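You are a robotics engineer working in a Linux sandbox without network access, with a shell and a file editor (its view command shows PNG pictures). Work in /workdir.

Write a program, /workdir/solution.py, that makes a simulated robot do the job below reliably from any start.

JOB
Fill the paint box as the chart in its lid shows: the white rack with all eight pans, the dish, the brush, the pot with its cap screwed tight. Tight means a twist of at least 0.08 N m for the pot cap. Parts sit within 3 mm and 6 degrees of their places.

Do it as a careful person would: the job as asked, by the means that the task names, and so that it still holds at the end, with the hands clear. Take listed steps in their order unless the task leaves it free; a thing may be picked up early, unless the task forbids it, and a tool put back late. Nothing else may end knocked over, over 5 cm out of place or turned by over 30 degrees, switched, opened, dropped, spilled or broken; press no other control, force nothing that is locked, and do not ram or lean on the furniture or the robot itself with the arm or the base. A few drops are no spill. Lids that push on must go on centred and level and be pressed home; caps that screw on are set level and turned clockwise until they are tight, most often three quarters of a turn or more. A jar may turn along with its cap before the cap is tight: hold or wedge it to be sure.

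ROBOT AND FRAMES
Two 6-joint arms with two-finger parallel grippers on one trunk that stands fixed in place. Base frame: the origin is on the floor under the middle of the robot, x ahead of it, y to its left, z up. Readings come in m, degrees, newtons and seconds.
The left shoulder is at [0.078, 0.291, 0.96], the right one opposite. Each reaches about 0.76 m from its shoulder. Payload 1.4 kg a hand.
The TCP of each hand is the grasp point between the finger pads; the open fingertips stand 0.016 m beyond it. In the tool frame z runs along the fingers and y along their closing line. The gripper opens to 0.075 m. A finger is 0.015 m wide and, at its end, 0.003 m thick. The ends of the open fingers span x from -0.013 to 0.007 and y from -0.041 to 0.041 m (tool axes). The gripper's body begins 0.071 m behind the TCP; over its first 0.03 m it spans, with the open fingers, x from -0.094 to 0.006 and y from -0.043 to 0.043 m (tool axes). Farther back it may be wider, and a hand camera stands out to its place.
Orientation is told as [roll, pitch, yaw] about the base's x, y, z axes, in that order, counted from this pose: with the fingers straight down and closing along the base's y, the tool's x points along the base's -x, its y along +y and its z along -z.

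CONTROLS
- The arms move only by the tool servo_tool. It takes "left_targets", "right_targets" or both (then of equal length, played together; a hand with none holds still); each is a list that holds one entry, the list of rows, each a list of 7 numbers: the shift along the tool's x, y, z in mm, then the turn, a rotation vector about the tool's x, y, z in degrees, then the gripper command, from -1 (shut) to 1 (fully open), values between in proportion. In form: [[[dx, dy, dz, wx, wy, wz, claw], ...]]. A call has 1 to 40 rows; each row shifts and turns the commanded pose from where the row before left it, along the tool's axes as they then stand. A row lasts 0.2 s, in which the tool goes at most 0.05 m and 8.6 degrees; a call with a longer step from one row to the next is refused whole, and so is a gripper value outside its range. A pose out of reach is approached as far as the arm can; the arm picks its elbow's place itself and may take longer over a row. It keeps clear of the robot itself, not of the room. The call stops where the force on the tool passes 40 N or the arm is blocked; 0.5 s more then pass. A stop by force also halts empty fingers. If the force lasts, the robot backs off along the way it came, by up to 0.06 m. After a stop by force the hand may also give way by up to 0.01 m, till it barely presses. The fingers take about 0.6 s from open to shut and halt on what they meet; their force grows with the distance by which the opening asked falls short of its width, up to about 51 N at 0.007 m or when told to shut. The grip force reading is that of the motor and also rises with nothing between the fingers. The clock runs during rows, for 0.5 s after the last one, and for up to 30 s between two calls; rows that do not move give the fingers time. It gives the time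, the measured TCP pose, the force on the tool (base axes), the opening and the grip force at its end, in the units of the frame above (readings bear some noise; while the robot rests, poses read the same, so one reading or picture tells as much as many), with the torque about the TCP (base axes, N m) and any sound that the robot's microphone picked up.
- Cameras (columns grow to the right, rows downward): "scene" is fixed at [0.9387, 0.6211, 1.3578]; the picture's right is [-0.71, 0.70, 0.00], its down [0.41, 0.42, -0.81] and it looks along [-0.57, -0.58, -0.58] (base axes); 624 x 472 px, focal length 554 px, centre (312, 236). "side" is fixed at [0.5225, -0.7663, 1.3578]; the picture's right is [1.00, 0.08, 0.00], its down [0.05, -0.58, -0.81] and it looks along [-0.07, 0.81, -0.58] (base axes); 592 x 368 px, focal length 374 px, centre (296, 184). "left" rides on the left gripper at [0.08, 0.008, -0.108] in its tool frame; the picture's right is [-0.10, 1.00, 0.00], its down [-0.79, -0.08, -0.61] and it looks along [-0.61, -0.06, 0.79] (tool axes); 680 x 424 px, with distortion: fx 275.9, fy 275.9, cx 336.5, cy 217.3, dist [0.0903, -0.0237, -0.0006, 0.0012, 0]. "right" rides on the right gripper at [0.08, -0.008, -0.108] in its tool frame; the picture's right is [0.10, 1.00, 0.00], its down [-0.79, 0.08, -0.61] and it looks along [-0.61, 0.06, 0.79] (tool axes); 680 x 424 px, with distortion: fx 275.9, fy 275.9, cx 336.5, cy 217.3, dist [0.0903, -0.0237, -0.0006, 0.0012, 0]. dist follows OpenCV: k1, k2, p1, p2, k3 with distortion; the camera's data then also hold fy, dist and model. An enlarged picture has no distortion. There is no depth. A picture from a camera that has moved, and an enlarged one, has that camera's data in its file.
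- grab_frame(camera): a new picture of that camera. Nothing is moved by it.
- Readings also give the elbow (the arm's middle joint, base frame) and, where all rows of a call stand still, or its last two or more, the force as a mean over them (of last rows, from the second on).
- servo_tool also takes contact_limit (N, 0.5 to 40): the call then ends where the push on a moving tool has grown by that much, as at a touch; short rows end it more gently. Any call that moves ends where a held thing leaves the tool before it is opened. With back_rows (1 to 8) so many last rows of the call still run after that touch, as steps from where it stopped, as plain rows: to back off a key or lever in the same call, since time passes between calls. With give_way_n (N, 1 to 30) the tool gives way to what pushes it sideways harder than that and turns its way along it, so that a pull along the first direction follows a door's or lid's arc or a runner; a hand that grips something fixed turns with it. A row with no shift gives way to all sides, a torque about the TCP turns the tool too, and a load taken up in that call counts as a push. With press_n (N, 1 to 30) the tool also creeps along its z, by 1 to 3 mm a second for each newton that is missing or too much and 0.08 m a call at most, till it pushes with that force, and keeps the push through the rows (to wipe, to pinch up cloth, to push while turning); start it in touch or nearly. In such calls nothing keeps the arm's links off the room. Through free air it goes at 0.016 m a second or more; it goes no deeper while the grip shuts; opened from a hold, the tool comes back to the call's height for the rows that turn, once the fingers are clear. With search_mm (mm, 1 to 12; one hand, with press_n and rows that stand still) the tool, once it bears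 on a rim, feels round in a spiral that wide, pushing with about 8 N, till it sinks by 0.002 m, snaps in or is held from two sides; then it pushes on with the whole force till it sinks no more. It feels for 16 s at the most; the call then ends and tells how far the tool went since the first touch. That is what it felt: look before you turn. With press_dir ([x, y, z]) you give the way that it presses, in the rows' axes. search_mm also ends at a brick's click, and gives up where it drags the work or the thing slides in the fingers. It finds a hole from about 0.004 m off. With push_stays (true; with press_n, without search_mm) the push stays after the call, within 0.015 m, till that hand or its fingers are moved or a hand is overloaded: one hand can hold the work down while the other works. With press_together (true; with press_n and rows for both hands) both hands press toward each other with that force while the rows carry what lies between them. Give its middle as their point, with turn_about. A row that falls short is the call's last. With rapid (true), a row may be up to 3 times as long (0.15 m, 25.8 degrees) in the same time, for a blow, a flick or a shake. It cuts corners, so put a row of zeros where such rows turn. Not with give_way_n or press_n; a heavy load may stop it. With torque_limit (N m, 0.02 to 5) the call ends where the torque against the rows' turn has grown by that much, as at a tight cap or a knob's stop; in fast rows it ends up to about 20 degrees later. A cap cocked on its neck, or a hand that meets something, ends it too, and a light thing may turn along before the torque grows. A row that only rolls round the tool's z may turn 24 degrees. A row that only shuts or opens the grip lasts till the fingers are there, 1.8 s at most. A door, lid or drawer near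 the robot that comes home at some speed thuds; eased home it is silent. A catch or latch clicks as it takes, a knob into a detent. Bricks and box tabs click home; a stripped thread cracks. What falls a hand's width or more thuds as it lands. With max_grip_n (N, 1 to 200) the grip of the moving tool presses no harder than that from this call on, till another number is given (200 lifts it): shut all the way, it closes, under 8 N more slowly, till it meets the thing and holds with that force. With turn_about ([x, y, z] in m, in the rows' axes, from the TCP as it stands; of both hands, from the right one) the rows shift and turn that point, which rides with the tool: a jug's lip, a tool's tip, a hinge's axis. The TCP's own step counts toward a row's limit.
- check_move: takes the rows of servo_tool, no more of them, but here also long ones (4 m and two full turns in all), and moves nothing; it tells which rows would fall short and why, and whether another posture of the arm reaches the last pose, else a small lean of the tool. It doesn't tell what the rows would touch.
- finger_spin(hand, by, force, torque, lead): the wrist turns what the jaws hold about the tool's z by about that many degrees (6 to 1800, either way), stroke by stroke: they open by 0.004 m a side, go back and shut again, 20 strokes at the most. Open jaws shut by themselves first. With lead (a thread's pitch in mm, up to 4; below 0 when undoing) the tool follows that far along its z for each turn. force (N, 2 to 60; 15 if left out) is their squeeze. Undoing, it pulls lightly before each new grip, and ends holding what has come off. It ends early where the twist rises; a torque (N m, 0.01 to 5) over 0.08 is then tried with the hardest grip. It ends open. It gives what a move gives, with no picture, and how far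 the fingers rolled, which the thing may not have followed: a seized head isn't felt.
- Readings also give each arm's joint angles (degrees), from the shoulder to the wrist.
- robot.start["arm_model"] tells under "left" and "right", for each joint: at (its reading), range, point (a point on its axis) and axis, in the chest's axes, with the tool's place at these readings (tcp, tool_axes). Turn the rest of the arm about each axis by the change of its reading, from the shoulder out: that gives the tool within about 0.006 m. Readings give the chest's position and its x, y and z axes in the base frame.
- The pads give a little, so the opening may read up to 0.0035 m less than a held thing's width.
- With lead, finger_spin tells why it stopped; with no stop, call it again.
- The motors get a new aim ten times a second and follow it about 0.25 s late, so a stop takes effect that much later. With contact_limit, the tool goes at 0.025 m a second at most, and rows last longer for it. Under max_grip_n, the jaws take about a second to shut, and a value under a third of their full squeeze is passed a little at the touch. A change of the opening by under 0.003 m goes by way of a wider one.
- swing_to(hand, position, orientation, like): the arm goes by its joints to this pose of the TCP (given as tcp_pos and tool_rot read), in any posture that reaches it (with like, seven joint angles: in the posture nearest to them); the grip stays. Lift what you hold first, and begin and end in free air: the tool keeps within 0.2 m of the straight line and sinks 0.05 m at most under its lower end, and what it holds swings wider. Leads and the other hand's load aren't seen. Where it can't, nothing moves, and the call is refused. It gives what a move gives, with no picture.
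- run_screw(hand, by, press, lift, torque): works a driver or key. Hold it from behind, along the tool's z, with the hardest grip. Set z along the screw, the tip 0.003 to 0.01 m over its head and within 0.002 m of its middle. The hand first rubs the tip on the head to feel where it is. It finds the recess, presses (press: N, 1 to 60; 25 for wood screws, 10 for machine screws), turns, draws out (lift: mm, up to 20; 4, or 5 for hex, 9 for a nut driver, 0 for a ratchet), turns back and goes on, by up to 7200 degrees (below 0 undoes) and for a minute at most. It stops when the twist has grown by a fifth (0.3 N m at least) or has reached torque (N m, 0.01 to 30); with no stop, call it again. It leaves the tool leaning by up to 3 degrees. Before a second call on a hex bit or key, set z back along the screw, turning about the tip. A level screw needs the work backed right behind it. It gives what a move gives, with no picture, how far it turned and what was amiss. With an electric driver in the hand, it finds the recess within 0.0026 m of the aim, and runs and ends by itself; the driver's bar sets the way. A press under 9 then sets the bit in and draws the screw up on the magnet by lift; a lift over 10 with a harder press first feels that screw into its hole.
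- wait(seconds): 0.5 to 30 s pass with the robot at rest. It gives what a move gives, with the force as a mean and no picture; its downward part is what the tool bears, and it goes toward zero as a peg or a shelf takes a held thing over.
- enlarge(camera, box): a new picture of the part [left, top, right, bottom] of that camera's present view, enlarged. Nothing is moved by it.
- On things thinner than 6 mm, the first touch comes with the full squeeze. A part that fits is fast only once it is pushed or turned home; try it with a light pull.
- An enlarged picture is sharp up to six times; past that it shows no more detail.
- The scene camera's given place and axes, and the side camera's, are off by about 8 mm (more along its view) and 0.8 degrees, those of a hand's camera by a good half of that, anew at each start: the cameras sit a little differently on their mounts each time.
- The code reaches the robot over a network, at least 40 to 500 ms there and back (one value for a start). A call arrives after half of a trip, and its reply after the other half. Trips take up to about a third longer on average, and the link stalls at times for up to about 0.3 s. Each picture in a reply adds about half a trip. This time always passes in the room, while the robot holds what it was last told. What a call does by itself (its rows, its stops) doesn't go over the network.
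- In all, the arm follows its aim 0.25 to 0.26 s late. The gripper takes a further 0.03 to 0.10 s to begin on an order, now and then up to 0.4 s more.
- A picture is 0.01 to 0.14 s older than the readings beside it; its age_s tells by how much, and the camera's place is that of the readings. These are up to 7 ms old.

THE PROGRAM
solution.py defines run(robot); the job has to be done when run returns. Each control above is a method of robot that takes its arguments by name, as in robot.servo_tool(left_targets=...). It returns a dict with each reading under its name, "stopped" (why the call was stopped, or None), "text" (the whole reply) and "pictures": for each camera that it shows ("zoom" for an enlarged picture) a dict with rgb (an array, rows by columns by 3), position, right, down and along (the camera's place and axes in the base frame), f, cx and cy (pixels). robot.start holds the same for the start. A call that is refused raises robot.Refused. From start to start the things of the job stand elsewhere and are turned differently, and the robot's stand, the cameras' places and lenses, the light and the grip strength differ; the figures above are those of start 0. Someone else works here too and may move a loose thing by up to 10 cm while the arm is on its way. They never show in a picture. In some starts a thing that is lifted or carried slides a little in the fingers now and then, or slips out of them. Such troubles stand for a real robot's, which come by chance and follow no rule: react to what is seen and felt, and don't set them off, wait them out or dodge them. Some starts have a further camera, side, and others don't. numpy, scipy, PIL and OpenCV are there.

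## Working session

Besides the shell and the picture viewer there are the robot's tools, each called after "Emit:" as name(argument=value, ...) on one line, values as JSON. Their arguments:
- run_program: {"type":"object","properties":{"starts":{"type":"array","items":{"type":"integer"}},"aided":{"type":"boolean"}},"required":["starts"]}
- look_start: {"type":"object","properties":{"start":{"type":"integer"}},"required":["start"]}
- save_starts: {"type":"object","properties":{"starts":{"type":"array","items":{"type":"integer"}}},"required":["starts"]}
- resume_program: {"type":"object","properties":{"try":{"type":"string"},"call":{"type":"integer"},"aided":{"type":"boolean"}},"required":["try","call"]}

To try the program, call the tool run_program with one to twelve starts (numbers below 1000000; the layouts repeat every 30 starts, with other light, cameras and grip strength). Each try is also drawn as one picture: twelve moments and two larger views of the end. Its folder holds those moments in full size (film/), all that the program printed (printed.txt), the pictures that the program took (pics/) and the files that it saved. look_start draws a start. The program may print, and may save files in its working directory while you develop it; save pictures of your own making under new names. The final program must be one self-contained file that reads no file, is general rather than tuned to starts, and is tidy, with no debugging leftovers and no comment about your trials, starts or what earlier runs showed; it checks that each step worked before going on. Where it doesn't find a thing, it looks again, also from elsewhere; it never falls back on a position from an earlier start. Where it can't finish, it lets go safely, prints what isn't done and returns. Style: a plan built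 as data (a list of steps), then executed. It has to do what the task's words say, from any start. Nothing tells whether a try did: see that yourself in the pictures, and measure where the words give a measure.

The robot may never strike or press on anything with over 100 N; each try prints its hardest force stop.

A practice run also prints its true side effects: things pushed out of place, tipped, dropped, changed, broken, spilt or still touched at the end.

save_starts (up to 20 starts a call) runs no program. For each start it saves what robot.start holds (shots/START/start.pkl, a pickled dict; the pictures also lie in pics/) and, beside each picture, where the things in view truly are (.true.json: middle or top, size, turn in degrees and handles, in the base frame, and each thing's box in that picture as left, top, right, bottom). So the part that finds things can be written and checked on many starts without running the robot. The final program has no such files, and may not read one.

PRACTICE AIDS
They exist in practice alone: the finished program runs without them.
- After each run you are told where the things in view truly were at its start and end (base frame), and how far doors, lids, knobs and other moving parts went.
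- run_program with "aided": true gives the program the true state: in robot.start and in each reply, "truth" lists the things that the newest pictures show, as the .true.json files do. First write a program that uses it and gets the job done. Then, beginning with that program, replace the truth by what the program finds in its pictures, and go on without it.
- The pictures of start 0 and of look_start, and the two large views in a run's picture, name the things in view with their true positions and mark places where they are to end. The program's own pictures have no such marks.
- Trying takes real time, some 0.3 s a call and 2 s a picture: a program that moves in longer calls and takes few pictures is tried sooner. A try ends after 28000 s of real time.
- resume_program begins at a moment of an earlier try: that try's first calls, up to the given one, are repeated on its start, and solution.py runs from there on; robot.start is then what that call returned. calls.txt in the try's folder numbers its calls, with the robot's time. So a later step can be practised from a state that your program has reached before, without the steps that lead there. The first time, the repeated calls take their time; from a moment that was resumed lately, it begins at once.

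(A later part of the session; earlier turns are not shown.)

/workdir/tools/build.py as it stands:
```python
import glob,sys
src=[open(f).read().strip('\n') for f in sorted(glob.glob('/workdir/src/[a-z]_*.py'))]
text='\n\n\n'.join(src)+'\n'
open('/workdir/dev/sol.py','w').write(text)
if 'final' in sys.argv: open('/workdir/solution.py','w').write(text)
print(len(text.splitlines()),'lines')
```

```bash
cd /workdir && cat src/h_planner.py
```

```text
# ---------------------------------------------------------------- choosing grasps and ways

# A way to stand at a part: what it costs, the turn of the part that is used, the way in and out, the points
# of the arm, and how far the hand can turn clockwise from there.
Stance = namedtuple("Stance", "cost turn away body sweep", defaults=(0,))
# A way to move a part with one grasp, to its seat or else to a spot on the table, and the room that it needs.
Move = namedtuple("Move", "cost part arm grasp grip hold pick place spot needs")
HOVER = 0.035
# A part that lies this far from the shoulder, and whose grasps cost this much, is first raked nearer by this much.
FAR, AWKWARD, RAKING = 0.62, 10, 0.06
HUBS = [(0.34, 0.25, 0.95, 0, 10), (0.42, 0.12, 0.9, -25, 25)]


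def stance(world, arm, T, width, obstacles):
    """How the arm stands with the tool at a pose, with a free way out from there; None if it cannot."""
    q = arm.posture(T)
    if room(q) < 0.8:
        return None
    body = arm.body(q, width)
    clear = clearance(body, obstacles)
    if clear < 0.35:
        return None
    lean, outward = np.arccos(np.clip(-T[2, 2], -1, 1)), T[:3, 3] - shoulder(arm.hand)
    cost = ((lean / (30 * DEG)) ** 2 + 0.6 / clear ** 2 + 12 / room(q) + 0.3 * (q[5] / (90 * DEG)) ** 2
            + 2 * np.hypot(*outward[:2]) + 1.5 * world.table.grazed_by(body))
    for extra, away in enumerate((UP, -T[:3, 2])):
        above = [arm.posture(shift(*away * HOVER * share) @ T) for share in (0.3, 1)]
        if min(map(room, above)) > min(room(q) - 0.3, 1.5) and all(
                clearance(arm.body(a, width), obstacles) > min(0.8 * clear, 0.8) for a in above):
            return Stance(cost + extra, None, away, body)
    return None


def with_sweeps(ring):
    """From the stances all round a cap, those from which the hand can go on clockwise."""
    for k, first in enumerate(ring):
        run = list(itertools.takewhile(lambda each: each and each.cost < first.cost + 1.5, [ring[k - n] for n in range(9)])) if first else []
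        if len(run) > 2:
            yield first._replace(cost=np.mean([first.cost, np.mean([each.cost for each in run])]) + 10 / len(run),
                                 sweep=(len(run) - 1) * 2 * np.pi / len(ring))


def stances(world, part, T, turns, gap, keys=None, screwed=False):
    """The best stance at a part in a pose for each arm and grasp, with a share of the grip's gap open."""
    riders, found = world.riders(part), {}
    obstacles = world.obstacles(part, *riders) + part.items(T)[1:] + [(rider.shape, T @ inverse(part.pose) @ rider.pose) for rider in riders]
    if keys is None:
        keys = [(arm, index) for arm in world.arms.values() for index, (grip, _) in enumerate(part.grasps) if grip is not RAKE]
    for arm, index in keys:
        grip, hold = part.grasps[index]
        width = (grip.width + 1 + 2 * gap * grip.gap) * MM
        options = [(stance(world, arm, T @ turn @ hold, width, obstacles), turn) for turn in turns]
        options = [option and option._replace(cost=option.cost + grip.cost / 2, turn=turn) for option, turn in options]
        options = list(with_sweeps(options) if screwed else filter(None, options))
        if options:
            found[arm, index] = min(options, key=lambda option: option.cost)
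    return found


def best_move(part, picks, places, spot=None):
    """The cheapest move with a grasp that suits both ends, or None."""
    costs = {key: picks[key].cost + (1.5 if spot is None else 1) * places[key].cost for key in picks if key in places}
    if not costs:
        return None
    key = min(costs, key=costs.get)
    needs = np.vstack([picks[key].body, places[key].body] + ([] if spot is None else [part.outline(spot)]))
    return Move(costs[key], part, *key, *part.grasps[key[1]], picks[key], places[key], spot, needs)


def cheapest(options, count):
    return dict(sorted(options.items(), key=lambda item: item[1].cost)[:count])


def free_spots(world, part, near, keep_clear=None):
    """Poses on the bare table where a part may be put down, at handy distance and near a point first."""
    places = [np.array(place) for place in itertools.product(np.arange(0.3, 0.62, 0.015), np.arange(-0.42, 0.43, 0.03))]
    obstacles, chance = world.obstacles(part, *world.riders(part)), np.random.default_rng(0)

    def free(T):
        outline = part.outline(T)
        return (world.table.is_bare(outline, True) and clearance(outline, obstacles) > 1
                and (keep_clear is None or clearance(keep_clear, part.items(T), False) > 2))

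    for place in sorted(places, key=lambda p: np.hypot(2 * (p[0] - 0.42), p[1] - near[1])):
        yield from itertools.islice(filter(free, (on_table(*place, yaw * DEG) for yaw in chance.permutation(range(-90, 90, 15)))), 2)


def box_slides(world, box):
    """Poses that the box can be dragged to, the nearest first. Its lid hides what is behind it, so it only comes forward."""
    obstacles, back = world.obstacles(box, *world.riders(box)), np.array([[0.105, -0.125, 0], [0.105, 0.125, 0]])
    least = min(1, 0.8 * clearance(box.outline(box.pose), obstacles))
    twists = [np.array([x, y, 0, 0, 0, yaw]) * UNITS for x, y, yaw in itertools.product(range(-60, 0, 15), range(-75, 76, 15), range(-20, 21, 10))]
    for twist in sorted(twists, key=slide_length):
        outlines = [box.outline(nudge(box.pose, twist * share)) for share in (1, 0.67, 0.33)]
        if (apply(inverse(box.pose) @ nudge(box.pose, twist), back)[:, 0].max() < 0.095 and world.table.is_bare(outlines[0], False)
                and all(clearance(outline, obstacles) > least for outline in outlines)):
            yield nudge(box.pose, twist)


def slide_length(twist):
    return np.linalg.norm(twist * [1, 1, 0, 0, 0, 0.14])


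def move_to_spot(world, part, picks, spots, sequel, patience=15):
    """The move to one of the first few spots that is cheapest together with its sequel, or None.

    The sequel, if there is one, gives the move that is to follow at a spot, or None where that cannot be made.
    """
    picks, moves = cheapest(picks, 5), []
    for T in itertools.islice(spots, 250):
        move = best_move(part, picks, stances(world, part, T, part.handling.turns, 0.6, picks), T)
        if move and sequel is None:
            moves.append(move)
        elif move and (after := sequel(T)):
            moves.append(move._replace(cost=move.cost + after.cost, needs=np.vstack([move.needs, after.needs])))
        if len(moves) > patience:
            break
    return min(moves, key=lambda move: move.cost, default=None)


def picks_of(world, part, grudges):
    return grudges.added("pick", part, stances(world, part, part.pose, part.handling.turns, 1))


def rakes_of(world, part, grudges):
    """For a far part: the stances that draw it nearer, each with the room for its whole way, and where it gets to."""
    arm = world.arms["left" if part.pose[1, 3] > 0 else "right"]
    inward = (shoulder(arm.hand) - part.pose[:3, 3]) * [1, 1, 0]
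    spot, found = shift(*RAKING * inward / np.linalg.norm(inward)) @ part.pose, {}
    if np.linalg.norm(inward) > FAR and clearance(part.outline(spot), world.obstacles(part)) > 0.3:
        keys = [(arm, index) for index, (grip, _) in enumerate(part.grasps) if grip is RAKE]
        for key, first in stances(world, part, part.pose, part.handling.turns, 0, keys).items():
            if first.away is UP and (last := stances(world, part, spot, [first.turn], 0, [key]).get(key)):
                found[key] = first._replace(body=np.vstack([first.body, last.body, part.outline(spot)]))
    return grudges.added("pick", part, found), spot


def places_of(world, part, step, grudges, keys=None):
    goal = world.parts[step.home].pose @ step.seat
    return grudges.added("place", part, stances(world, part, goal, part.handling.turns, step.screwed * 0.7, keys, step.screwed))


def move_towards_seat(world, part, step, grudges):
    """The best first move: straight to the seat, or to a spot where the part can be taken better; or None."""
    picks, places = picks_of(world, part, grudges), places_of(world, part, step, grudges)
    if places and all(pick.cost > AWKWARD for pick in picks.values()):
        drawn, spot = rakes_of(world, part, grudges)
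        if drawn and (not picks or world.table.is_bare(part.outline(spot), False)):
            return best_move(part, drawn, drawn, spot)
    if not picks or not places:
        return None
    moves, places = [best_move(part, picks, places)], cheapest(places, 5)
    least = min(option.cost for option in picks.values()) + 1.5 * min(option.cost for option in places.values())
    if moves[0] is None or moves[0].cost > least + 5:
        near = (part.pose[:3, 3] + 2 * (world.parts[step.home].pose @ step.seat)[:3, 3]) / 3
        moves.append(move_to_spot(world, part, picks, free_spots(world, part, near),
                                  lambda T: best_move(part, stances(world, part, T, part.handling.turns, 1, places), places)))
    return min(filter(None, moves), key=lambda move: move.cost, default=None)


def loose_parts(world, part, step):
    """The other parts that may be moved out of a step's way."""
    return [other for other in world.parts.values() if other.found and other.parent is None
            and other.handling and other.name not in ("box", "rack", part.name, step.home)]


def move_blocker(world, part, step, grudges):
    """A move that takes another loose part out of the way, or None."""
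    loose = loose_parts(world, part, step)
    with world.ignoring(loose):
        wanted = move_towards_seat(world, part, step, grudges)
    for other in sorted(loose, key=lambda other: clearance(wanted.needs, other.items(), False)) if wanted else []:
        if clearance(wanted.needs, other.items(), False) < 1.2:
            spots = free_spots(world, other, other.pose[:3, 3], wanted.needs)
            if move := move_to_spot(world, other, picks_of(world, other, grudges), spots, None, 5):
                return move
    return None


def move_box_off(world, part, grudges, others=()):
    """A drag of the box that frees a part which lies too close to it or under its lid, or None."""
    box = world.parts["box"]
    with world.ignoring([box, *others]):
        wanted = cheapest(picks_of(world, part, grudges) or rakes_of(world, part, grudges)[0], 12)

    def sequel(T):
        picks = {key: pick._replace(cost=pick.cost + 1 / clear + 15 * slide_length(offset(T, box.pose)))
                 for key, pick in wanted.items() if (clear := clearance(pick.body, box.items(T), False)) > 0.8}
        return best_move(part, picks, picks)

    return move_to_spot(world, box, picks_of(world, box, grudges), filter(sequel, box_slides(world, box)), sequel, 40)


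def move_home_nearer(world, part, step, grudges):
    """A move of what the part goes into, to where the hand can get at the seat; or None."""
    home = world.parts[step.home]
    home, resting = home.home or home, (home.home or home).local
    spots = box_slides(world, home) if home.name == "box" else free_spots(world, home, home.pose[:3, 3])

    def sequel(T):
        home.local = T
        places = places_of(world, part, step, grudges)
        home.local = resting
        return best_move(part, places, places)

    return move_to_spot(world, home, picks_of(world, home, grudges), spots, sequel, 5)


def choose_move(world, part, step, grudges):
    """The next move for a step; if the part cannot be moved yet, one that makes room for it."""
    move = move_towards_seat(world, part, step, grudges) or move_blocker(world, part, step, grudges)
    if not move and not picks_of(world, part, grudges):
        move = move_box_off(world, part, grudges) or move_box_off(world, part, grudges, loose_parts(world, part, step))
    elif not move:
        move = move_home_nearer(world, part, step, grudges)
    if not move:
        raise Trouble(f"no way to bring the {part.name} to its place")
    return move


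class Grudges:
    """The grasps that have failed, so that others are tried next."""

    def __init__(self):
        self.failures = []

    @contextlib.contextmanager
    def blaming(self, kind, move):
        try:
            yield
        except Trouble:
            self.failures.append((kind, move))
            raise

    def added(self, kind, part, options):
        def grudge(arm, index):
            return sum(2 * np.exp(-np.linalg.norm(offset(part.grasps[index][1], move.hold)[3:]) / (15 * DEG))
                       for what, move in self.failures if (what, move.part, move.arm) == (kind, part, arm))

        return {key: option._replace(cost=option.cost + grudge(*key)) for key, option in options.items()}


def station_pose(arm, x, y, z, heading, lean):
    """A pose of the left hand, or its mirror image for the right one."""
    side = SIDE[arm.hand]
    return pose(tool_axes(side * heading * DEG, lean * DEG), (x, side * y, z))


def route(world, arm, goal):
    """Postures that lead to a goal clear of everything, as low and as short as may be."""
    start, width, load = arm.q, max(arm.width, arm.opening), world.held_by(arm)
    other = next(a for a in world.arms.values() if a is not arm)
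    obstacles = world.obstacles(*([load, *world.riders(load)] if load else [])) + [(shape, other.tool.pose) for shape in (PALM, CAMERA)]
    ends = [arm.pose_at(q)[:3, 3] for q in (start, goal)]

    def points_at(q):
        if load is None:
            return arm.body(q, width)
        margins = 2 * MM + 0.04 * np.linalg.norm(load.skin, axis=1)
        return np.vstack([arm.body(q, width), np.c_[apply(arm.pose_at(q) @ load.local, load.skin), margins]])

    tight = [(clearance(points, obstacles) - 0.25, world.table.grazed_by(points)) for points in map(points_at, (start, goal))]

    def allowed(q, care):
        points, gone = points_at(q), [np.linalg.norm(arm.pose_at(q)[:3, 3] - end) for end in ends]
        if care > 0.5 and world.table.grazed_by(points) and not any(grazed and d < 0.08 for (_, grazed), d in zip(tight, gone)):
            return False
        points[:, 3] += care * min(0.02, 0.25 * min(gone))
        return clearance(points, obstacles) > min(0.5 + care / 2, *(clear + d / 0.06 for (clear, _), d in zip(tight, gone)))

    def free(a, b, care):
        shares = np.linspace(0, 1, int(np.abs(b - a).max() / (1.5 * DEG)) + 3)[1:]
        return all(allowed(a + (b - a) * t, care) for t in np.random.default_rng(0).permutation(shares))

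    def detours(q):
        T = arm.pose_at(q)
        inward = (shoulder(arm.hand) - T[:3, 3]) * [1, 1, 0]
        inward /= np.linalg.norm(inward)
        for up, back in itertools.product((0.015, 0.035, 0.07, 0.13), (0, 0.05, 0.13)):
            vias = (arm.posture(nudge(T, np.r_[up * UP + back * inward, lean * np.cross(UP, inward)])) for lean in (0, 12 * DEG))
            yield from itertools.islice((via for via in vias if room(via) > 1.5), 1)

    nodes = [start, goal, *detours(start), *detours(goal), *(arm.posture(station_pose(arm, *hub)) for hub in HUBS)]
    places = np.array([arm.pose_at(q)[:3, 3] for q in nodes])
    lengths = np.linalg.norm((places[:, None] - places) * [1, 1, 2.5], axis=2) + 0.03
    for care in (1, 0.6, 0.2):
        queue, done = [(0, 0, [0])], {k for k in range(2, len(nodes)) if not allowed(nodes[k], care)}
        while queue:
            _, length, path = heapq.heappop(queue)
            last = path[-1]
            if last not in done and (last == 0 or free(nodes[path[-2]], nodes[last], care)):
                if last == 1:
                    return [nodes[k] for k in path[1:]]
                done.add(last)
                for k in set(range(len(nodes))) - done:
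                    heapq.heappush(queue, (length + lengths[last, k] + lengths[k, 1], length + lengths[last, k], path + [k]))
    raise Trouble(f"no free way for the {arm.hand} arm")
```

```bash
cd /workdir && sed -n 1,290p src/i_job.py
```

```text
# ---------------------------------------------------------------- the job

# A step: a part, what it goes into, its pose there, how high the rim stands over that, the push that seats
# it, and whether it is screwed on.
Step = namedtuple("Step", "part home seat rim push screwed", defaults=(False,))
# Where the left hand looks from: x, y, z, heading and lean. The right hand's places mirror these.
LOOKOUTS = [(0.36, 0.18, 1.0, 0, 0), (0.36, 0.18, 1.0, 0, 28), (0.40, 0.36, 1.0, -15, 20), (0.30, 0.33, 0.98, 0, 0),
            (0.56, 0.42, 1.0, -35, 35), (0.52, 0.26, 1.02, 0, 25)]
PARKED = (0.24, 0.42, 0.97, 25, 5)
PITCH, THREAD_DEPTH = 3 * MM, 7.2 * MM
# The cap is turned with this squeeze at first, so far at a time, and holds firm when the twist rises by this much.
TURNING_SQUEEZE, NOTCH, TIGHT = 15, 10 * DEG, 0.14
# Open fingers go round the cap this much higher, to keep off the pot's corners.
LIFT = 5 * MM
ATTEMPTS = 6


def make_plan(chart):
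    """The pans go in from the rack's knob outwards, which leaves the fingers most room."""
    def pocket(name, height):
        return shift(*np.array([*POCKETS[name][:2], height]) * MM)

    wells = sorted(zip(chart, WELLS), key=lambda well: abs(well[1]))
    return [*(Step(paint, "rack", shift(0, y * MM, WELL_FLOOR), 5.6 * MM, 4) for paint, y in wells),
            Step("rack", "box", pocket("rack", 8.2), 5 * MM, 6),
            Step("dish", "box", pocket("dish", 7.8), 4 * MM, 5),
            Step("brush", "box", pocket("brush", 15.5), 10 * MM, 8),
            Step("pot", "box", pocket("pot", 7.8), 8 * MM, 5),
            Step("cap", "pot", shift(z=27 * MM), 0, 3, screwed=True)]


def stays(T, expected):
    change = offset(T, expected)
    return np.linalg.norm(change[:3]) < 0.012 and abs(change[5]) < 12 * DEG


class Job:
    def __init__(self, robot):
        self.world, self.grudges, self.failures = World(robot), Grudges(), Counter()
        self.parts, self.arms = self.world.parts, self.world.arms
        self.plan, self.searches, self.box_dragged = [], Counter(), np.zeros(6)

    # ---- going and looking

    def travel(self, arm, T):
        goal = arm.posture(T)
        if room(goal) < 0:
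            raise Trouble(f"the {arm.hand} arm cannot reach there")
        arm.follow(route(self.world, arm, goal))

    def station(self, arm, station):
        T = station_pose(arm, *station)
        if arm.posture(T) is None or np.abs(arm.posture(T) - arm.q).max() > 5 * DEG:
            self.travel(arm, T)

    def make_way_for(self, arm):
        self.station(next(other for other in self.arms.values() if other is not arm), PARKED)

    def rise(self, arm, away=None):
        """Backs off from the work the given or the freest way, nearer to the shoulder if the arm is too short for it."""
        T, obstacles = arm.tool.pose, self.world.obstacles(self.world.held_by(arm))
        inward = (shoulder(arm.hand) - T[:3, 3]) * [1, 1, 0]
        goals = [shift(*way * HOVER + share * inward) @ T for way in ([UP, -T[:3, 2]] if away is None else [away])
                 for share in (0, 0.01, 0.02, 0.04, 0.08)]
        goals = [goal for goal in goals if room(arm.posture(goal)) > 0.3] or goals[-1:]
        if away is None and len(goals) > 1:
            goals.sort(key=lambda goal: -min(0.5, clearance(arm.body(arm.posture(goal), arm.width), obstacles)))
        arm.glide(goals[0], 1.5 * DEG)

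    def review(self, view, parts=None):
        """Follows up the loose parts in a wide view, and looks for those that are lost."""
        parts = parts or self.parts.values()
        for part in parts:
            if part.found and part.parent is None:
                self.world.track(view, part)
        for part in parts:
            if not part.found and (self.parts["box"].found or part.name == "box"):
                self.world.detect(view, part)
        for step in self.plan:
            if self.parts[step.part] in parts and not self.parts[step.part].found and self.parts[step.home].known:
                self.look_on_seat(view, step)
        if self.parts["box"].found:
            self.world.note_chart(view)
            self.world.table.note(view, self.world.items() + self.world.hands())

    def survey(self, enough, least=0):
        """Looks from one lookout after another until enough is known."""
        for count, (lookout, arm) in enumerate(itertools.product(LOOKOUTS, self.arms.values())):
            if count >= least and enough():
                return
            with contextlib.suppress(Trouble):
                self.station(arm, lookout)
                self.review(self.world.view(arm.hand))
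        for name in self.world.cameras:
            if name not in SIDE and not enough():
                self.review(self.world.view(name))

    def look_on_seat(self, view, step):
        """Looks for a lost part on its seat, where it may have stayed or fallen; a find has to hold when enlarged."""
        part, home, seat = self.parts[step.part], self.parts[step.home], shift(z=-0.5 * THREAD_DEPTH * step.screwed) @ step.seat

        def fits(view):
            return self.world.trial(view, part, home.pose @ seat, spread(1.5, 2, 2, 2))[0] > part.look.sure

        if fits(view) and fits(near := self.world.view(view.name, apply(home.pose @ seat, 2 * part.skin))):
            part.reset(seat, UNSEATED, home)
            part.found, part.seat = self.world.observe(near, part).quality > GOOD_FIT, None if step.screwed else seat
            if not step.screwed:
                self.check_seats(near, [part])

    def look_about(self, part):
        """Looks closely, from one side after another, at the place where a part was last."""
        point, guesses = part.pose[:3, 3], []
        for side in (0, 40 * DEG, -40 * DEG):
            options = []
            for arm, lean in itertools.product(self.arms.values(), (0, 12, 24, 36)):
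                x, y, _ = point - shoulder(arm.hand)
                T = pose(tool_axes(np.arctan2(y, x) + side, lean * DEG), point) @ shift(z=-0.09 - 0.6 * part.shape.radius)
                if option := stance(self.world, arm, T, FULL_WIDTH, self.world.obstacles()):
                    options.append((option.cost, arm, T))
            if options and not part.found:
                _, arm, T = min(options, key=lambda option: option[0])
                with contextlib.suppress(Trouble):
                    self.make_way_for(arm)
                    arm.opening = FULL_WIDTH
                    self.travel(arm, T)
                    view = self.world.view(arm.hand)
                    self.review(view)
                    if guesses and not part.found:
                        self.world.bear_out(view, part, guesses)
                    if not part.found:
                        guesses += self.world.rummage(view, part)

    def find(self, *parts):
        """Searches for those of some parts that are lost, or lie in something that is."""
        for part in parts:
            if part.home is not None and part.found:
                self.find(part.home)
            while not part.found and self.searches[part] < 2:
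                self.searches[part] += 1
                if part.ever_found:
                    self.look_about(part)
                self.survey(lambda: part.found)
            if not part.found:
                raise Trouble(f"the {part.name} is not to be seen")
            self.searches[part] = 0

    def get_bearings(self):
        for arm in self.arms.values():
            self.station(arm, LOOKOUTS[0])
            self.world.calibrate(arm)
        self.survey(lambda: self.world.chart() and all(part.found for part in self.parts.values() if part.handling), 6)

    def sight(self, move, home, seat):
        """Measures the held part and what it goes into in one picture."""
        part = move.part
        view = self.world.view(move.arm.hand, np.vstack([part.corners(0.01), apply(home.pose @ seat @ inverse(part.pose), part.corners(0.022))]))
        fits = [self.world.observe(view, home, MOVED), self.world.observe(view, part, SLID)]
        if min(fit.quality for fit in fits) < GOOD_FIT:
            raise Trouble(f"the {part.name} or the {home.name} is not where it should be")

    # ---- taking and letting go

    def approach(self, move):
        """Brings the open hand over a part, and tells whether the part still lies there."""
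        part, arm, expected = move.part, move.arm, move.part.pose
        self.make_way_for(arm)
        arm.opening = (move.grip.width + 2 * move.grip.gap) * MM
        self.travel(arm, shift(*move.pick.away * HOVER) @ part.pose @ move.pick.turn @ move.hold)
        self.review(self.world.view(arm.hand))
        return part.known and stays(part.pose, expected)

    def close_in(self, move, lift=0.0):
        """Brings the open fingers round a part. If clutter hides it from there, the last sight of it has to do."""
        for height in (0.4 * HOVER, lift):
            move.arm.glide(shift(*move.pick.away * height) @ move.part.pose @ move.pick.turn @ move.hold)
        self.seen_between_fingers(move)

    def seen_between_fingers(self, move):
        part = move.part
        view = self.world.view(move.arm.hand, part.corners(0.012 if part.home is None else 0.03))
        if part.home is not None:
            self.world.observe(view, part.home)
        return self.world.observe(view, part, MOVED if part.home is None else UNSEATED).quality > GOOD_FIT

    def clasp(self, move, turn, squeeze):
        move.arm.settle(move.part.pose @ turn @ move.hold, PAD, (1, 1, 0.8, 2, 2, 2.5))
        move.arm.grip(0, max_grip_n=squeeze)
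        self.check_hold(move)

    @staticmethod
    def holds(move):
        return -4.5 < move.arm.width / MM - move.grip.width < 2.5

    def check_hold(self, move):
        if not self.holds(move):
            raise Trouble(f"the {move.part.name} is not held")

    def take(self, move):
        part, arm = move.part, move.arm
        self.close_in(move)
        self.clasp(move, move.pick.turn, part.handling.squeeze)
        part.local, part.seat = part.local @ move.pick.turn, None
        part.attach(arm.tool)
        part.loosen(np.diag([0.5 * MM, 3 * MM, 0.4 * MM, 3 * DEG, 1 * DEG, 4 * DEG]) ** 2)
        part.expect(arm.tool, inverse(move.hold), (50, 0.5, 50, 1, 50, 1))
        if part.name != "box":
            arm.load = part.handling.weight
            self.rise(arm, move.pick.away)
            self.check_hold(move)

    def release(self, move, share):
        """Opens the fingers by a share of the grip's gap, and farther if they come to rest on something."""
        arm = move.arm
        arm.load = 0.0
        arm.grip((move.grip.width + 2 * max(1.5, share * move.grip.gap)) * MM)
        if arm.width > arm.opening + 0.7 * MM:
            arm.grip(arm.width + 6 * MM)

    def set_down(self, move):
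        """Brings the held part to its spot on the table; the box is dragged there."""
        part, arm = move.part, move.arm

        def goal(height):
            return shift(z=height) @ move.spot @ move.place.turn @ inverse(part.local)

        if part.name == "box":
            before = part.pose
            arm.drag(goal(0))
            self.box_dragged += offset(part.pose, before)
        else:
            self.travel(arm, shift(*move.place.away * 0.8 * HOVER) @ goal(0))
            self.check_hold(move)
            self.world.observe(self.world.view(arm.hand, part.corners(0.01)), part, SLID)
            arm.glide(goal(6 * MM))
            arm.glide(goal(-2 * MM), 0.5 * DEG)
            arm.press(2, part.local[:3, 3])
            if abs(part.pose[2, 3] - TABLE) > 6 * MM:
                raise Trouble(f"the {part.name} does not come to rest on the table")
        self.release(move, 0.6)
        part.rest()
        self.rise(arm, move.place.away)
        self.review(self.world.view(arm.hand))

    def rake(self, move):
        """Presses the shut fingertips on a part's far edge and draws it to its spot."""
        part, arm, hold = move.part, move.arm, move.pick.turn @ move.hold
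        self.close_in(move, 7 * MM)
        arm.settle(shift(z=6 * MM) @ part.pose @ hold, PAD, (1.5, 1.5, 2, 3, 3, 3))
        way = offset(move.spot, part.pose)[:3]
        for shares in ([0], [0.17, 0.33, 0.5], [0.67, 0.83, 1]):
            postures = [arm.posture(shift(*way * share) @ part.pose @ hold) for share in shares]
            arm.follow([q + arm.strain(-3 * UP, PAD) for q in postures], 0.7 * DEG)
        arm.glide(shift(*way + HOVER * UP) @ part.pose @ hold)
        part.reset(shift(*way) @ part.pose, MOVED)
        self.review(self.world.view(arm.hand))

    # ---- seating

    def carry(self, step, move):
        """Brings the held part over its seat, wherever that is by now, and gives the move as it then stands."""
        part, arm, home = move.part, move.arm, self.parts[step.home]
        for _ in range(3):
            expected = home.pose
            self.travel(arm, shift(*move.place.away * HOVER) @ home.pose @ step.seat @ move.place.turn @ inverse(part.local))
            self.check_hold(move)
            self.review(self.world.view(arm.hand), [home.home or home])
            if home.known and stays(home.pose, expected):
                return move
            self.find(home)
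            self.make_way_for(arm)
            places = places_of(self.world, part, step, self.grudges, [(arm, move.grasp)])
            if not places:
                break
            move = move._replace(place=places[arm, move.grasp])
        raise Trouble(f"the {home.name} has moved away")

    def insert(self, step, move):
        """Lands the held part on its seat, again and again until it is seen to be in."""
        part, arm, home, seat = move.part, move.arm, self.parts[step.home], step.seat @ move.place.turn
        x, y = part.shape.high[:2] / MM
        tolerance = np.array([0.7, 0.7, 2, *np.minimum(np.array([1.2 / y, 1 / x, 0.7 / max(x, y)]) / DEG, 2)])
        on_rim = shift(z=step.rim) @ seat, (99, 99, 0.6, 99, 99, 99)

        def goal(height, away=UP):
            return shift(*away * height) @ home.pose @ seat @ inverse(part.local)

        for attempt in range(8):
            if part.against(home, seat)[0][2] > step.rim + 3 * MM:
                if attempt:
```

```bash
cd /workdir && sed -n 291,600p src/i_job.py
```

```text
                    arm.glide(goal(HOVER, move.place.away))
                self.sight(move, home, seat)
                arm.settle(goal(0.9 * HOVER, move.place.away), part.local[:3, 3], tolerance * [2, 2, 4, 2, 2, 2])
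            arm.glide(goal(step.rim + 4 * MM))
            self.sight(move, home, seat)
            arm.settle(goal(step.rim + 4 * MM), part.local[:3, 3], tolerance)
            arm.glide(goal(-MM), 0.5 * DEG)
            arm.press(step.push + arm.load, part.local[:3, 3])
            part.loosen(spread(0.3, 0.3, 1.5, 1.5))
            home.loosen(spread(0.7, 0, 0, 0.4))
            arm.tool.loosen(spread(0.4, 0.4, 0.2, 0.2))
            self.sight(move, home, seat)
            if step.screwed and part.surprise(home, *on_rim) < 3:
                part.expect(home, *on_rim)
            if part.surprise(home, seat, (0.5, 0.5, 0.5, *2 * tolerance[3:])) < 3:
                return part.reset(seat, spread(0.3, 0.3, 0.5, 0.6), home)
            if part.small and not step.screwed and part.surprise(home, *on_rim) < 2.5:
                part.expect(home, *on_rim)
        raise Trouble(f"the {part.name} does not go in")

    def leave(self, move, seat):
        """Lets go of a seated part, widely if there is room for that."""
        part, arm = move.part, move.arm
        body = arm.body(arm.q, (move.grip.width + 2 * move.grip.gap) * MM)
        obstacles = self.world.obstacles(part, *self.world.riders(part))
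        roomy = all(clearance(body + [*move.place.away * HOVER * share, 0], obstacles) > 0.7 for share in (0, 0.3, 1))
        self.release(move, 1 if roomy else 0)
        self.back_off(move, seat)

    def back_off(self, move, seat):
        move.part.reset(seat, spread(0.3, 0.3, 0.5, 0.6), move.part.home)
        move.part.seat = seat
        self.rise(move.arm, move.place.away)
        self.check_seats(self.world.view(move.arm.hand), [move.part])

    def seems_seated(self, view, part, seat):
        """Whether a view shows a part on a seat; a part that is hidden gets the benefit of the doubt."""
        self.world.observe(view, part.home, MOVED if part.home.parent is None else None)
        part.reset(seat, spread(0.5, 0.5, 0.7, 0.7), part.home)
        fit = self.world.observe(view, part, UNSEATED)
        part.found = fit.shown < 0.5 or fit.quality > (GOOD_FIT if fit.colours > 0.4 else 0.7)
        return part.found and part.surprise(part.home, seat, (0.8, 0.8, 0.8, 2, 2, 2)) < 3

    def check_seats(self, view, parts):
        """Takes back the seat of each part that a view shows to be off it, also when enlarged."""
        for part in parts:
            if not (self.seems_seated(view, part, part.seat)
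                    or self.seems_seated(self.world.view(view.name, part.corners(0.03)), part, part.seat)):
                part.seat = None

    # ---- screwing

    def arc(self, move, start, angles):
        """The postures in which the hand has followed the cap's thread clockwise from a pose."""
        middle = move.part.pose[:3, 3]
        postures = [move.arm.posture(shift(*middle - UP * PITCH * a / (2 * np.pi)) @ pose(Rz(-a)) @ shift(*-middle) @ start) for a in angles]
        if min(map(room, postures)) < -0.5:
            raise Trouble(f"the {move.arm.hand} arm cannot turn the {move.part.name}")
        return postures

    def stroke(self, move, usual):
        """Turns the hand clockwise round the cap as far as it can. Gives the twists felt, and whether the cap held firm."""
        arm, start, twists, firm = move.arm, move.arm.tool.pose, [], False
        postures = self.arc(move, start, np.arange(0, move.place.sweep + DEG, NOTCH / 2))
        lean_in = arm.strain(-2 * UP * self.holds(move), apply(inverse(start), move.part.pose[:3, 3]))
        aims = [q + arm.trail(q) * np.tanh((q - last) / (0.3 * DEG)) + lean_in for last, q in zip(postures, postures[1:])]
        while 2 * len(twists) < len(aims) and not firm:
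            twists.append(arm.send(aims[2 * len(twists):][:2])[f"{arm.hand}_torque"][2])
            firm = usual is not None and twists[-1] - usual[len(twists) - 1] > TIGHT
        arm.send([arm.q + TWITCH, arm.q])
        return twists, firm

    def wind(self, step, move, usual):
        """Makes one stroke, lets go, turns back and looks how far the cap has come."""
        part, (twists, firm) = move.part, self.stroke(move, usual)
        turned = min(len(twists) * NOTCH, move.place.sweep)
        depth = self.depth(step) + self.holds(move) * PITCH * (turned - firm * NOTCH) / (2 * np.pi)
        self.release(move, 0.8)
        part.reset(shift(z=-min(depth, THREAD_DEPTH)) @ step.seat @ move.place.turn, spread(0.3, 1, 0.7, 0.1), self.parts[step.home])
        back = np.linspace(turned, 0, int(turned / (15 * DEG)) + 2)
        move.arm.follow(self.arc(move, shift(*move.place.away * LIFT) @ part.pose @ move.hold, back))
        if not self.seen_between_fingers(move):
            raise Trouble(f"the {part.name} is not between the fingers")
        return twists, firm

    def screw(self, step, move):
        """Turns the cap stroke by stroke, until it is down and has held firm twice in a row.

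        A first stroke with open fingers shows what twist the joints take by themselves. If the cap is
        down and still turns freely, the pads are slipping on it and have to squeeze harder.
        """
        felt, firm_strokes, squeeze = [self.wind(step, move, None)[0]], 0, TURNING_SQUEEZE
        for _ in range(round(1200 * DEG / move.place.sweep) + 4):
            down = self.depth(step) > 0.8 * THREAD_DEPTH
            self.clasp(move, np.eye(4), squeeze)
            twists, firm = self.wind(step, move, np.median(felt[:5], axis=0))
            firm_strokes = firm_strokes + 1 if firm else 0
            if firm_strokes > 1 and self.depth(step) > 0.7 * THREAD_DEPTH:
                return self.back_off(move, shift(z=-THREAD_DEPTH) @ step.seat @ move.place.turn)
            if not firm and down:
                squeeze = min(squeeze + 3, 2 * TURNING_SQUEEZE)
            elif not firm:
                felt.append(twists)
        raise Trouble(f"the {move.part.name} does not get tight")

    def depth(self, step):
        """How far a cap has gone down its thread."""
        return step.seat[2, 3] - self.parts[step.part].local[2, 3]

    def on_thread(self, step):
        part, home = self.parts[step.part], self.parts[step.home]
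        return (step.screwed and part.home is home and np.linalg.norm(part.local[:2, 3]) < 2 * MM
                and self.depth(step) > -MM and part.local[2, 2] > np.cos(5 * DEG))

    def screw_on(self, step):
        """Takes a cap that is on its thread with the grasp that turns it best, and screws it tight."""
        part = self.parts[step.part]
        part.local = shift(z=-self.depth(step)) @ step.seat
        places = places_of(self.world, part, step, self.grudges)
        move = best_move(part, places, places)
        if move is None:
            raise Trouble(f"no grasp can turn the {part.name}")
        with self.making(move), self.grudges.blaming("place", move):
            if self.approach(move):
                self.close_in(move, LIFT)
                self.screw(step, move)

    # ---- the steps

    def put(self, step):
        """Carries out a step, with whatever moves have to come first."""
        part, home = self.parts[step.part], self.parts[step.home]
        for _ in range(9):
            self.find(part, home)
            if self.done(step):
                return
            if self.on_thread(step):
                self.screw_on(step)
            else:
                self.make(choose_move(self.world, part, step, self.grudges), step)
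        raise Trouble(f"the {part.name} does not get nearer to its place")

    def make(self, move, step=None):
        """Takes a part and brings it to a spot on the table, or to the seat of a step."""
        with self.making(move):
            with self.grudges.blaming("pick", move):
                if not self.approach(move) or move.spot is None and not self.parts[step.home].known:
                    return
                if move.grip is RAKE:
                    return self.rake(move)
                self.take(move)
            if move.spot is not None:
                return self.set_down(move)
            move = self.carry(step, move)
            with self.grudges.blaming("place", move):
                self.insert(step, move)
                if not step.screwed:
                    return self.leave(move, step.seat @ move.place.turn)
                self.wind(step, move, None)
                self.rise(move.arm, move.place.away)

    @contextlib.contextmanager
    def making(self, move):
        try:
            yield
        except Exception:
            self.recover(move)
            raise

    def put_aside(self, move):
        """Sets a held part down on a free spot of the table."""
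        part, arm = move.part, move.arm
        self.rise(arm)
        for T in itertools.islice(free_spots(self.world, part, part.pose[:3, 3]), 250):
            places = stances(self.world, part, T, part.handling.turns, 0.6, [(arm, move.grasp)])
            if places:
                return self.set_down(move._replace(place=places[arm, move.grasp], spot=T))

    def lower(self, move):
        """Brings a held part straight down onto whatever is under it."""
        part, arm = move.part, move.arm
        obstacles = self.world.obstacles(part, *self.world.riders(part))
        points = np.vstack([np.pad(apply(part.pose, part.skin), ((0, 0), (0, 1)), constant_values=MM), arm.body(arm.q, arm.width)])
        drop = next(drop for drop in itertools.count(0, 2 * MM) if clearance(points - [0, 0, drop + 2 * MM, 0], obstacles) < 0.5)
        arm.glide(shift(z=-drop) @ arm.tool.pose)

    def recover(self, move):
        """Leaves the hand empty and clear of the work after a move has failed. Its part has to be found anew."""
        part, arm = move.part, move.arm
        on_neck = any(np.linalg.norm(part.against(self.parts[step.home], step.seat)[0][:3]) < 4 * MM
                      for step in self.plan if step.screwed and step.part == part.name)
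        for put_down in (self.put_aside, self.lower):
            with contextlib.suppress(Trouble):
                if part.held and self.holds(move) and part.name != "box" and not on_neck:
                    put_down(move)
        with contextlib.suppress(Trouble):
            if arm.opening == 0:
                self.release(move, 1)
        if part.held:
            part.rest()
        part.found, part.seat = False, None
        with contextlib.suppress(Trouble):
            if arm.tool.pose[2, 3] < TABLE + 0.07:
                self.rise(arm)
            self.review(self.world.view(arm.hand))

    def done(self, step):
        part = self.parts[step.part]
        return part.seat is not None and part.found

    def next_step(self):
        """The first step that is still open; among the pans, one that has failed lets the others go first."""
        waiting = [step for step in self.plan if not self.done(step) and self.failures[step.part] < ATTEMPTS]
        alike = [step for step in waiting if step.home == waiting[0].home == "rack"] or waiting[:1]
        return min(alike, key=lambda step: self.failures[step.part] // 2, default=None)

    def work_through(self):
        while step := self.next_step():
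            attempt(self.put, step)
            self.failures[step.part] += not self.done(step)

    def put_box_back(self):
        """Drags the box back if it has been dragged far."""
        box = self.parts["box"]
        for _ in range(3):
            if slide_length(self.box_dragged) > 0.03:
                self.find(box)
                spots = [nudge(box.pose, -share * self.box_dragged * [1, 1, 0, 0, 0, 1]) for share in (0.85, 0.7)]
                if move := move_to_spot(self.world, box, picks_of(self.world, box, self.grudges), spots, None):
                    attempt(self.make, move)

    def inspect(self):
        """Looks at everything that has been seated once more, from both sides."""
        for arm in self.arms.values():
            with contextlib.suppress(Trouble):
                self.make_way_for(arm)
                arm.opening = FULL_WIDTH
                middle = self.parts["box"].pose[:3, 3]
                self.station(arm, (middle[0] - 0.06, SIDE[arm.hand] * middle[1] + 0.06, 0.93, -10, 25))
                view = self.world.view(arm.hand)
                self.review(view, [self.parts["box"]])
                self.check_seats(view, [self.parts[step.part] for step in self.plan if self.done(step) and self.parts[step.part].known])

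    def withdraw(self):
        for arm in self.arms.values():
            attempt(self.station, arm, PARKED)

    def carry_out(self):
        self.get_bearings()
        if not self.world.chart():
            raise Trouble("the chart in the lid is not to be seen")
        self.plan = make_plan(self.world.chart())
        for _ in range(3):
            self.work_through()
            attempt(self.put_box_back)
            self.inspect()
            if all(map(self.done, self.plan)):
                return
            self.failures.clear()
            self.searches.clear()


def attempt(action, *arguments):
    try:
        action(*arguments)
    except Exception as trouble:
        print(f"Trouble: {trouble}.")


def run(robot):
    job = Job(robot)
    attempt(job.carry_out)
    job.withdraw()
    missing = [step.part for step in job.plan or make_plan(PAINTS) if not job.done(step)]
    print("Not done: " + ", ".join(missing) if missing else "The box is filled and the cap is tight.")
```

```bash
cd /workdir && cat solution.py && python tools/build.py && ls runs | tail -40 && df -h /workdir | tail -1 && cat tools/tv.sh
```

```text
import sys; sys.path.insert(0,'/workdir/dev')
from tr import *
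def body(robot,G):
    sol.ATTEMPTS=3;G.limit=1800
    sol.run(robot)
def run(robot): main(robot,body)
2236 lines
019_start33
019_start35
019_start36
019_start38
019_start41
019_start42
019_start46
020_start43
020_start44
020_start45
020_start72
021_start47
021_start48
021_start49
021_start73
022_start63
022_start64
022_start66
022_start70
023_start1
024_start1
024_start31
024_start43
024_start48
025_start1
025_start13
025_start18
025_start5
026_start61
026_start92
026_start93
026_start98
027_start100
027_start102
027_start104
027_start61
027_start90
027_start95
027_start97
027_start99
/dev/vda        252G   11G   71G  13% /
#!/bin/bash
grep "PICK\|DROP\|ABOUT\|rummage\|recover\|squeeze\|TROUB\|UNSEAT\|SOUND\|poor\|LOST\|weak\|set\b\|cpu\|found\|approached False" runs/$1/trace.txt | cut -c1-${2:-150}
```

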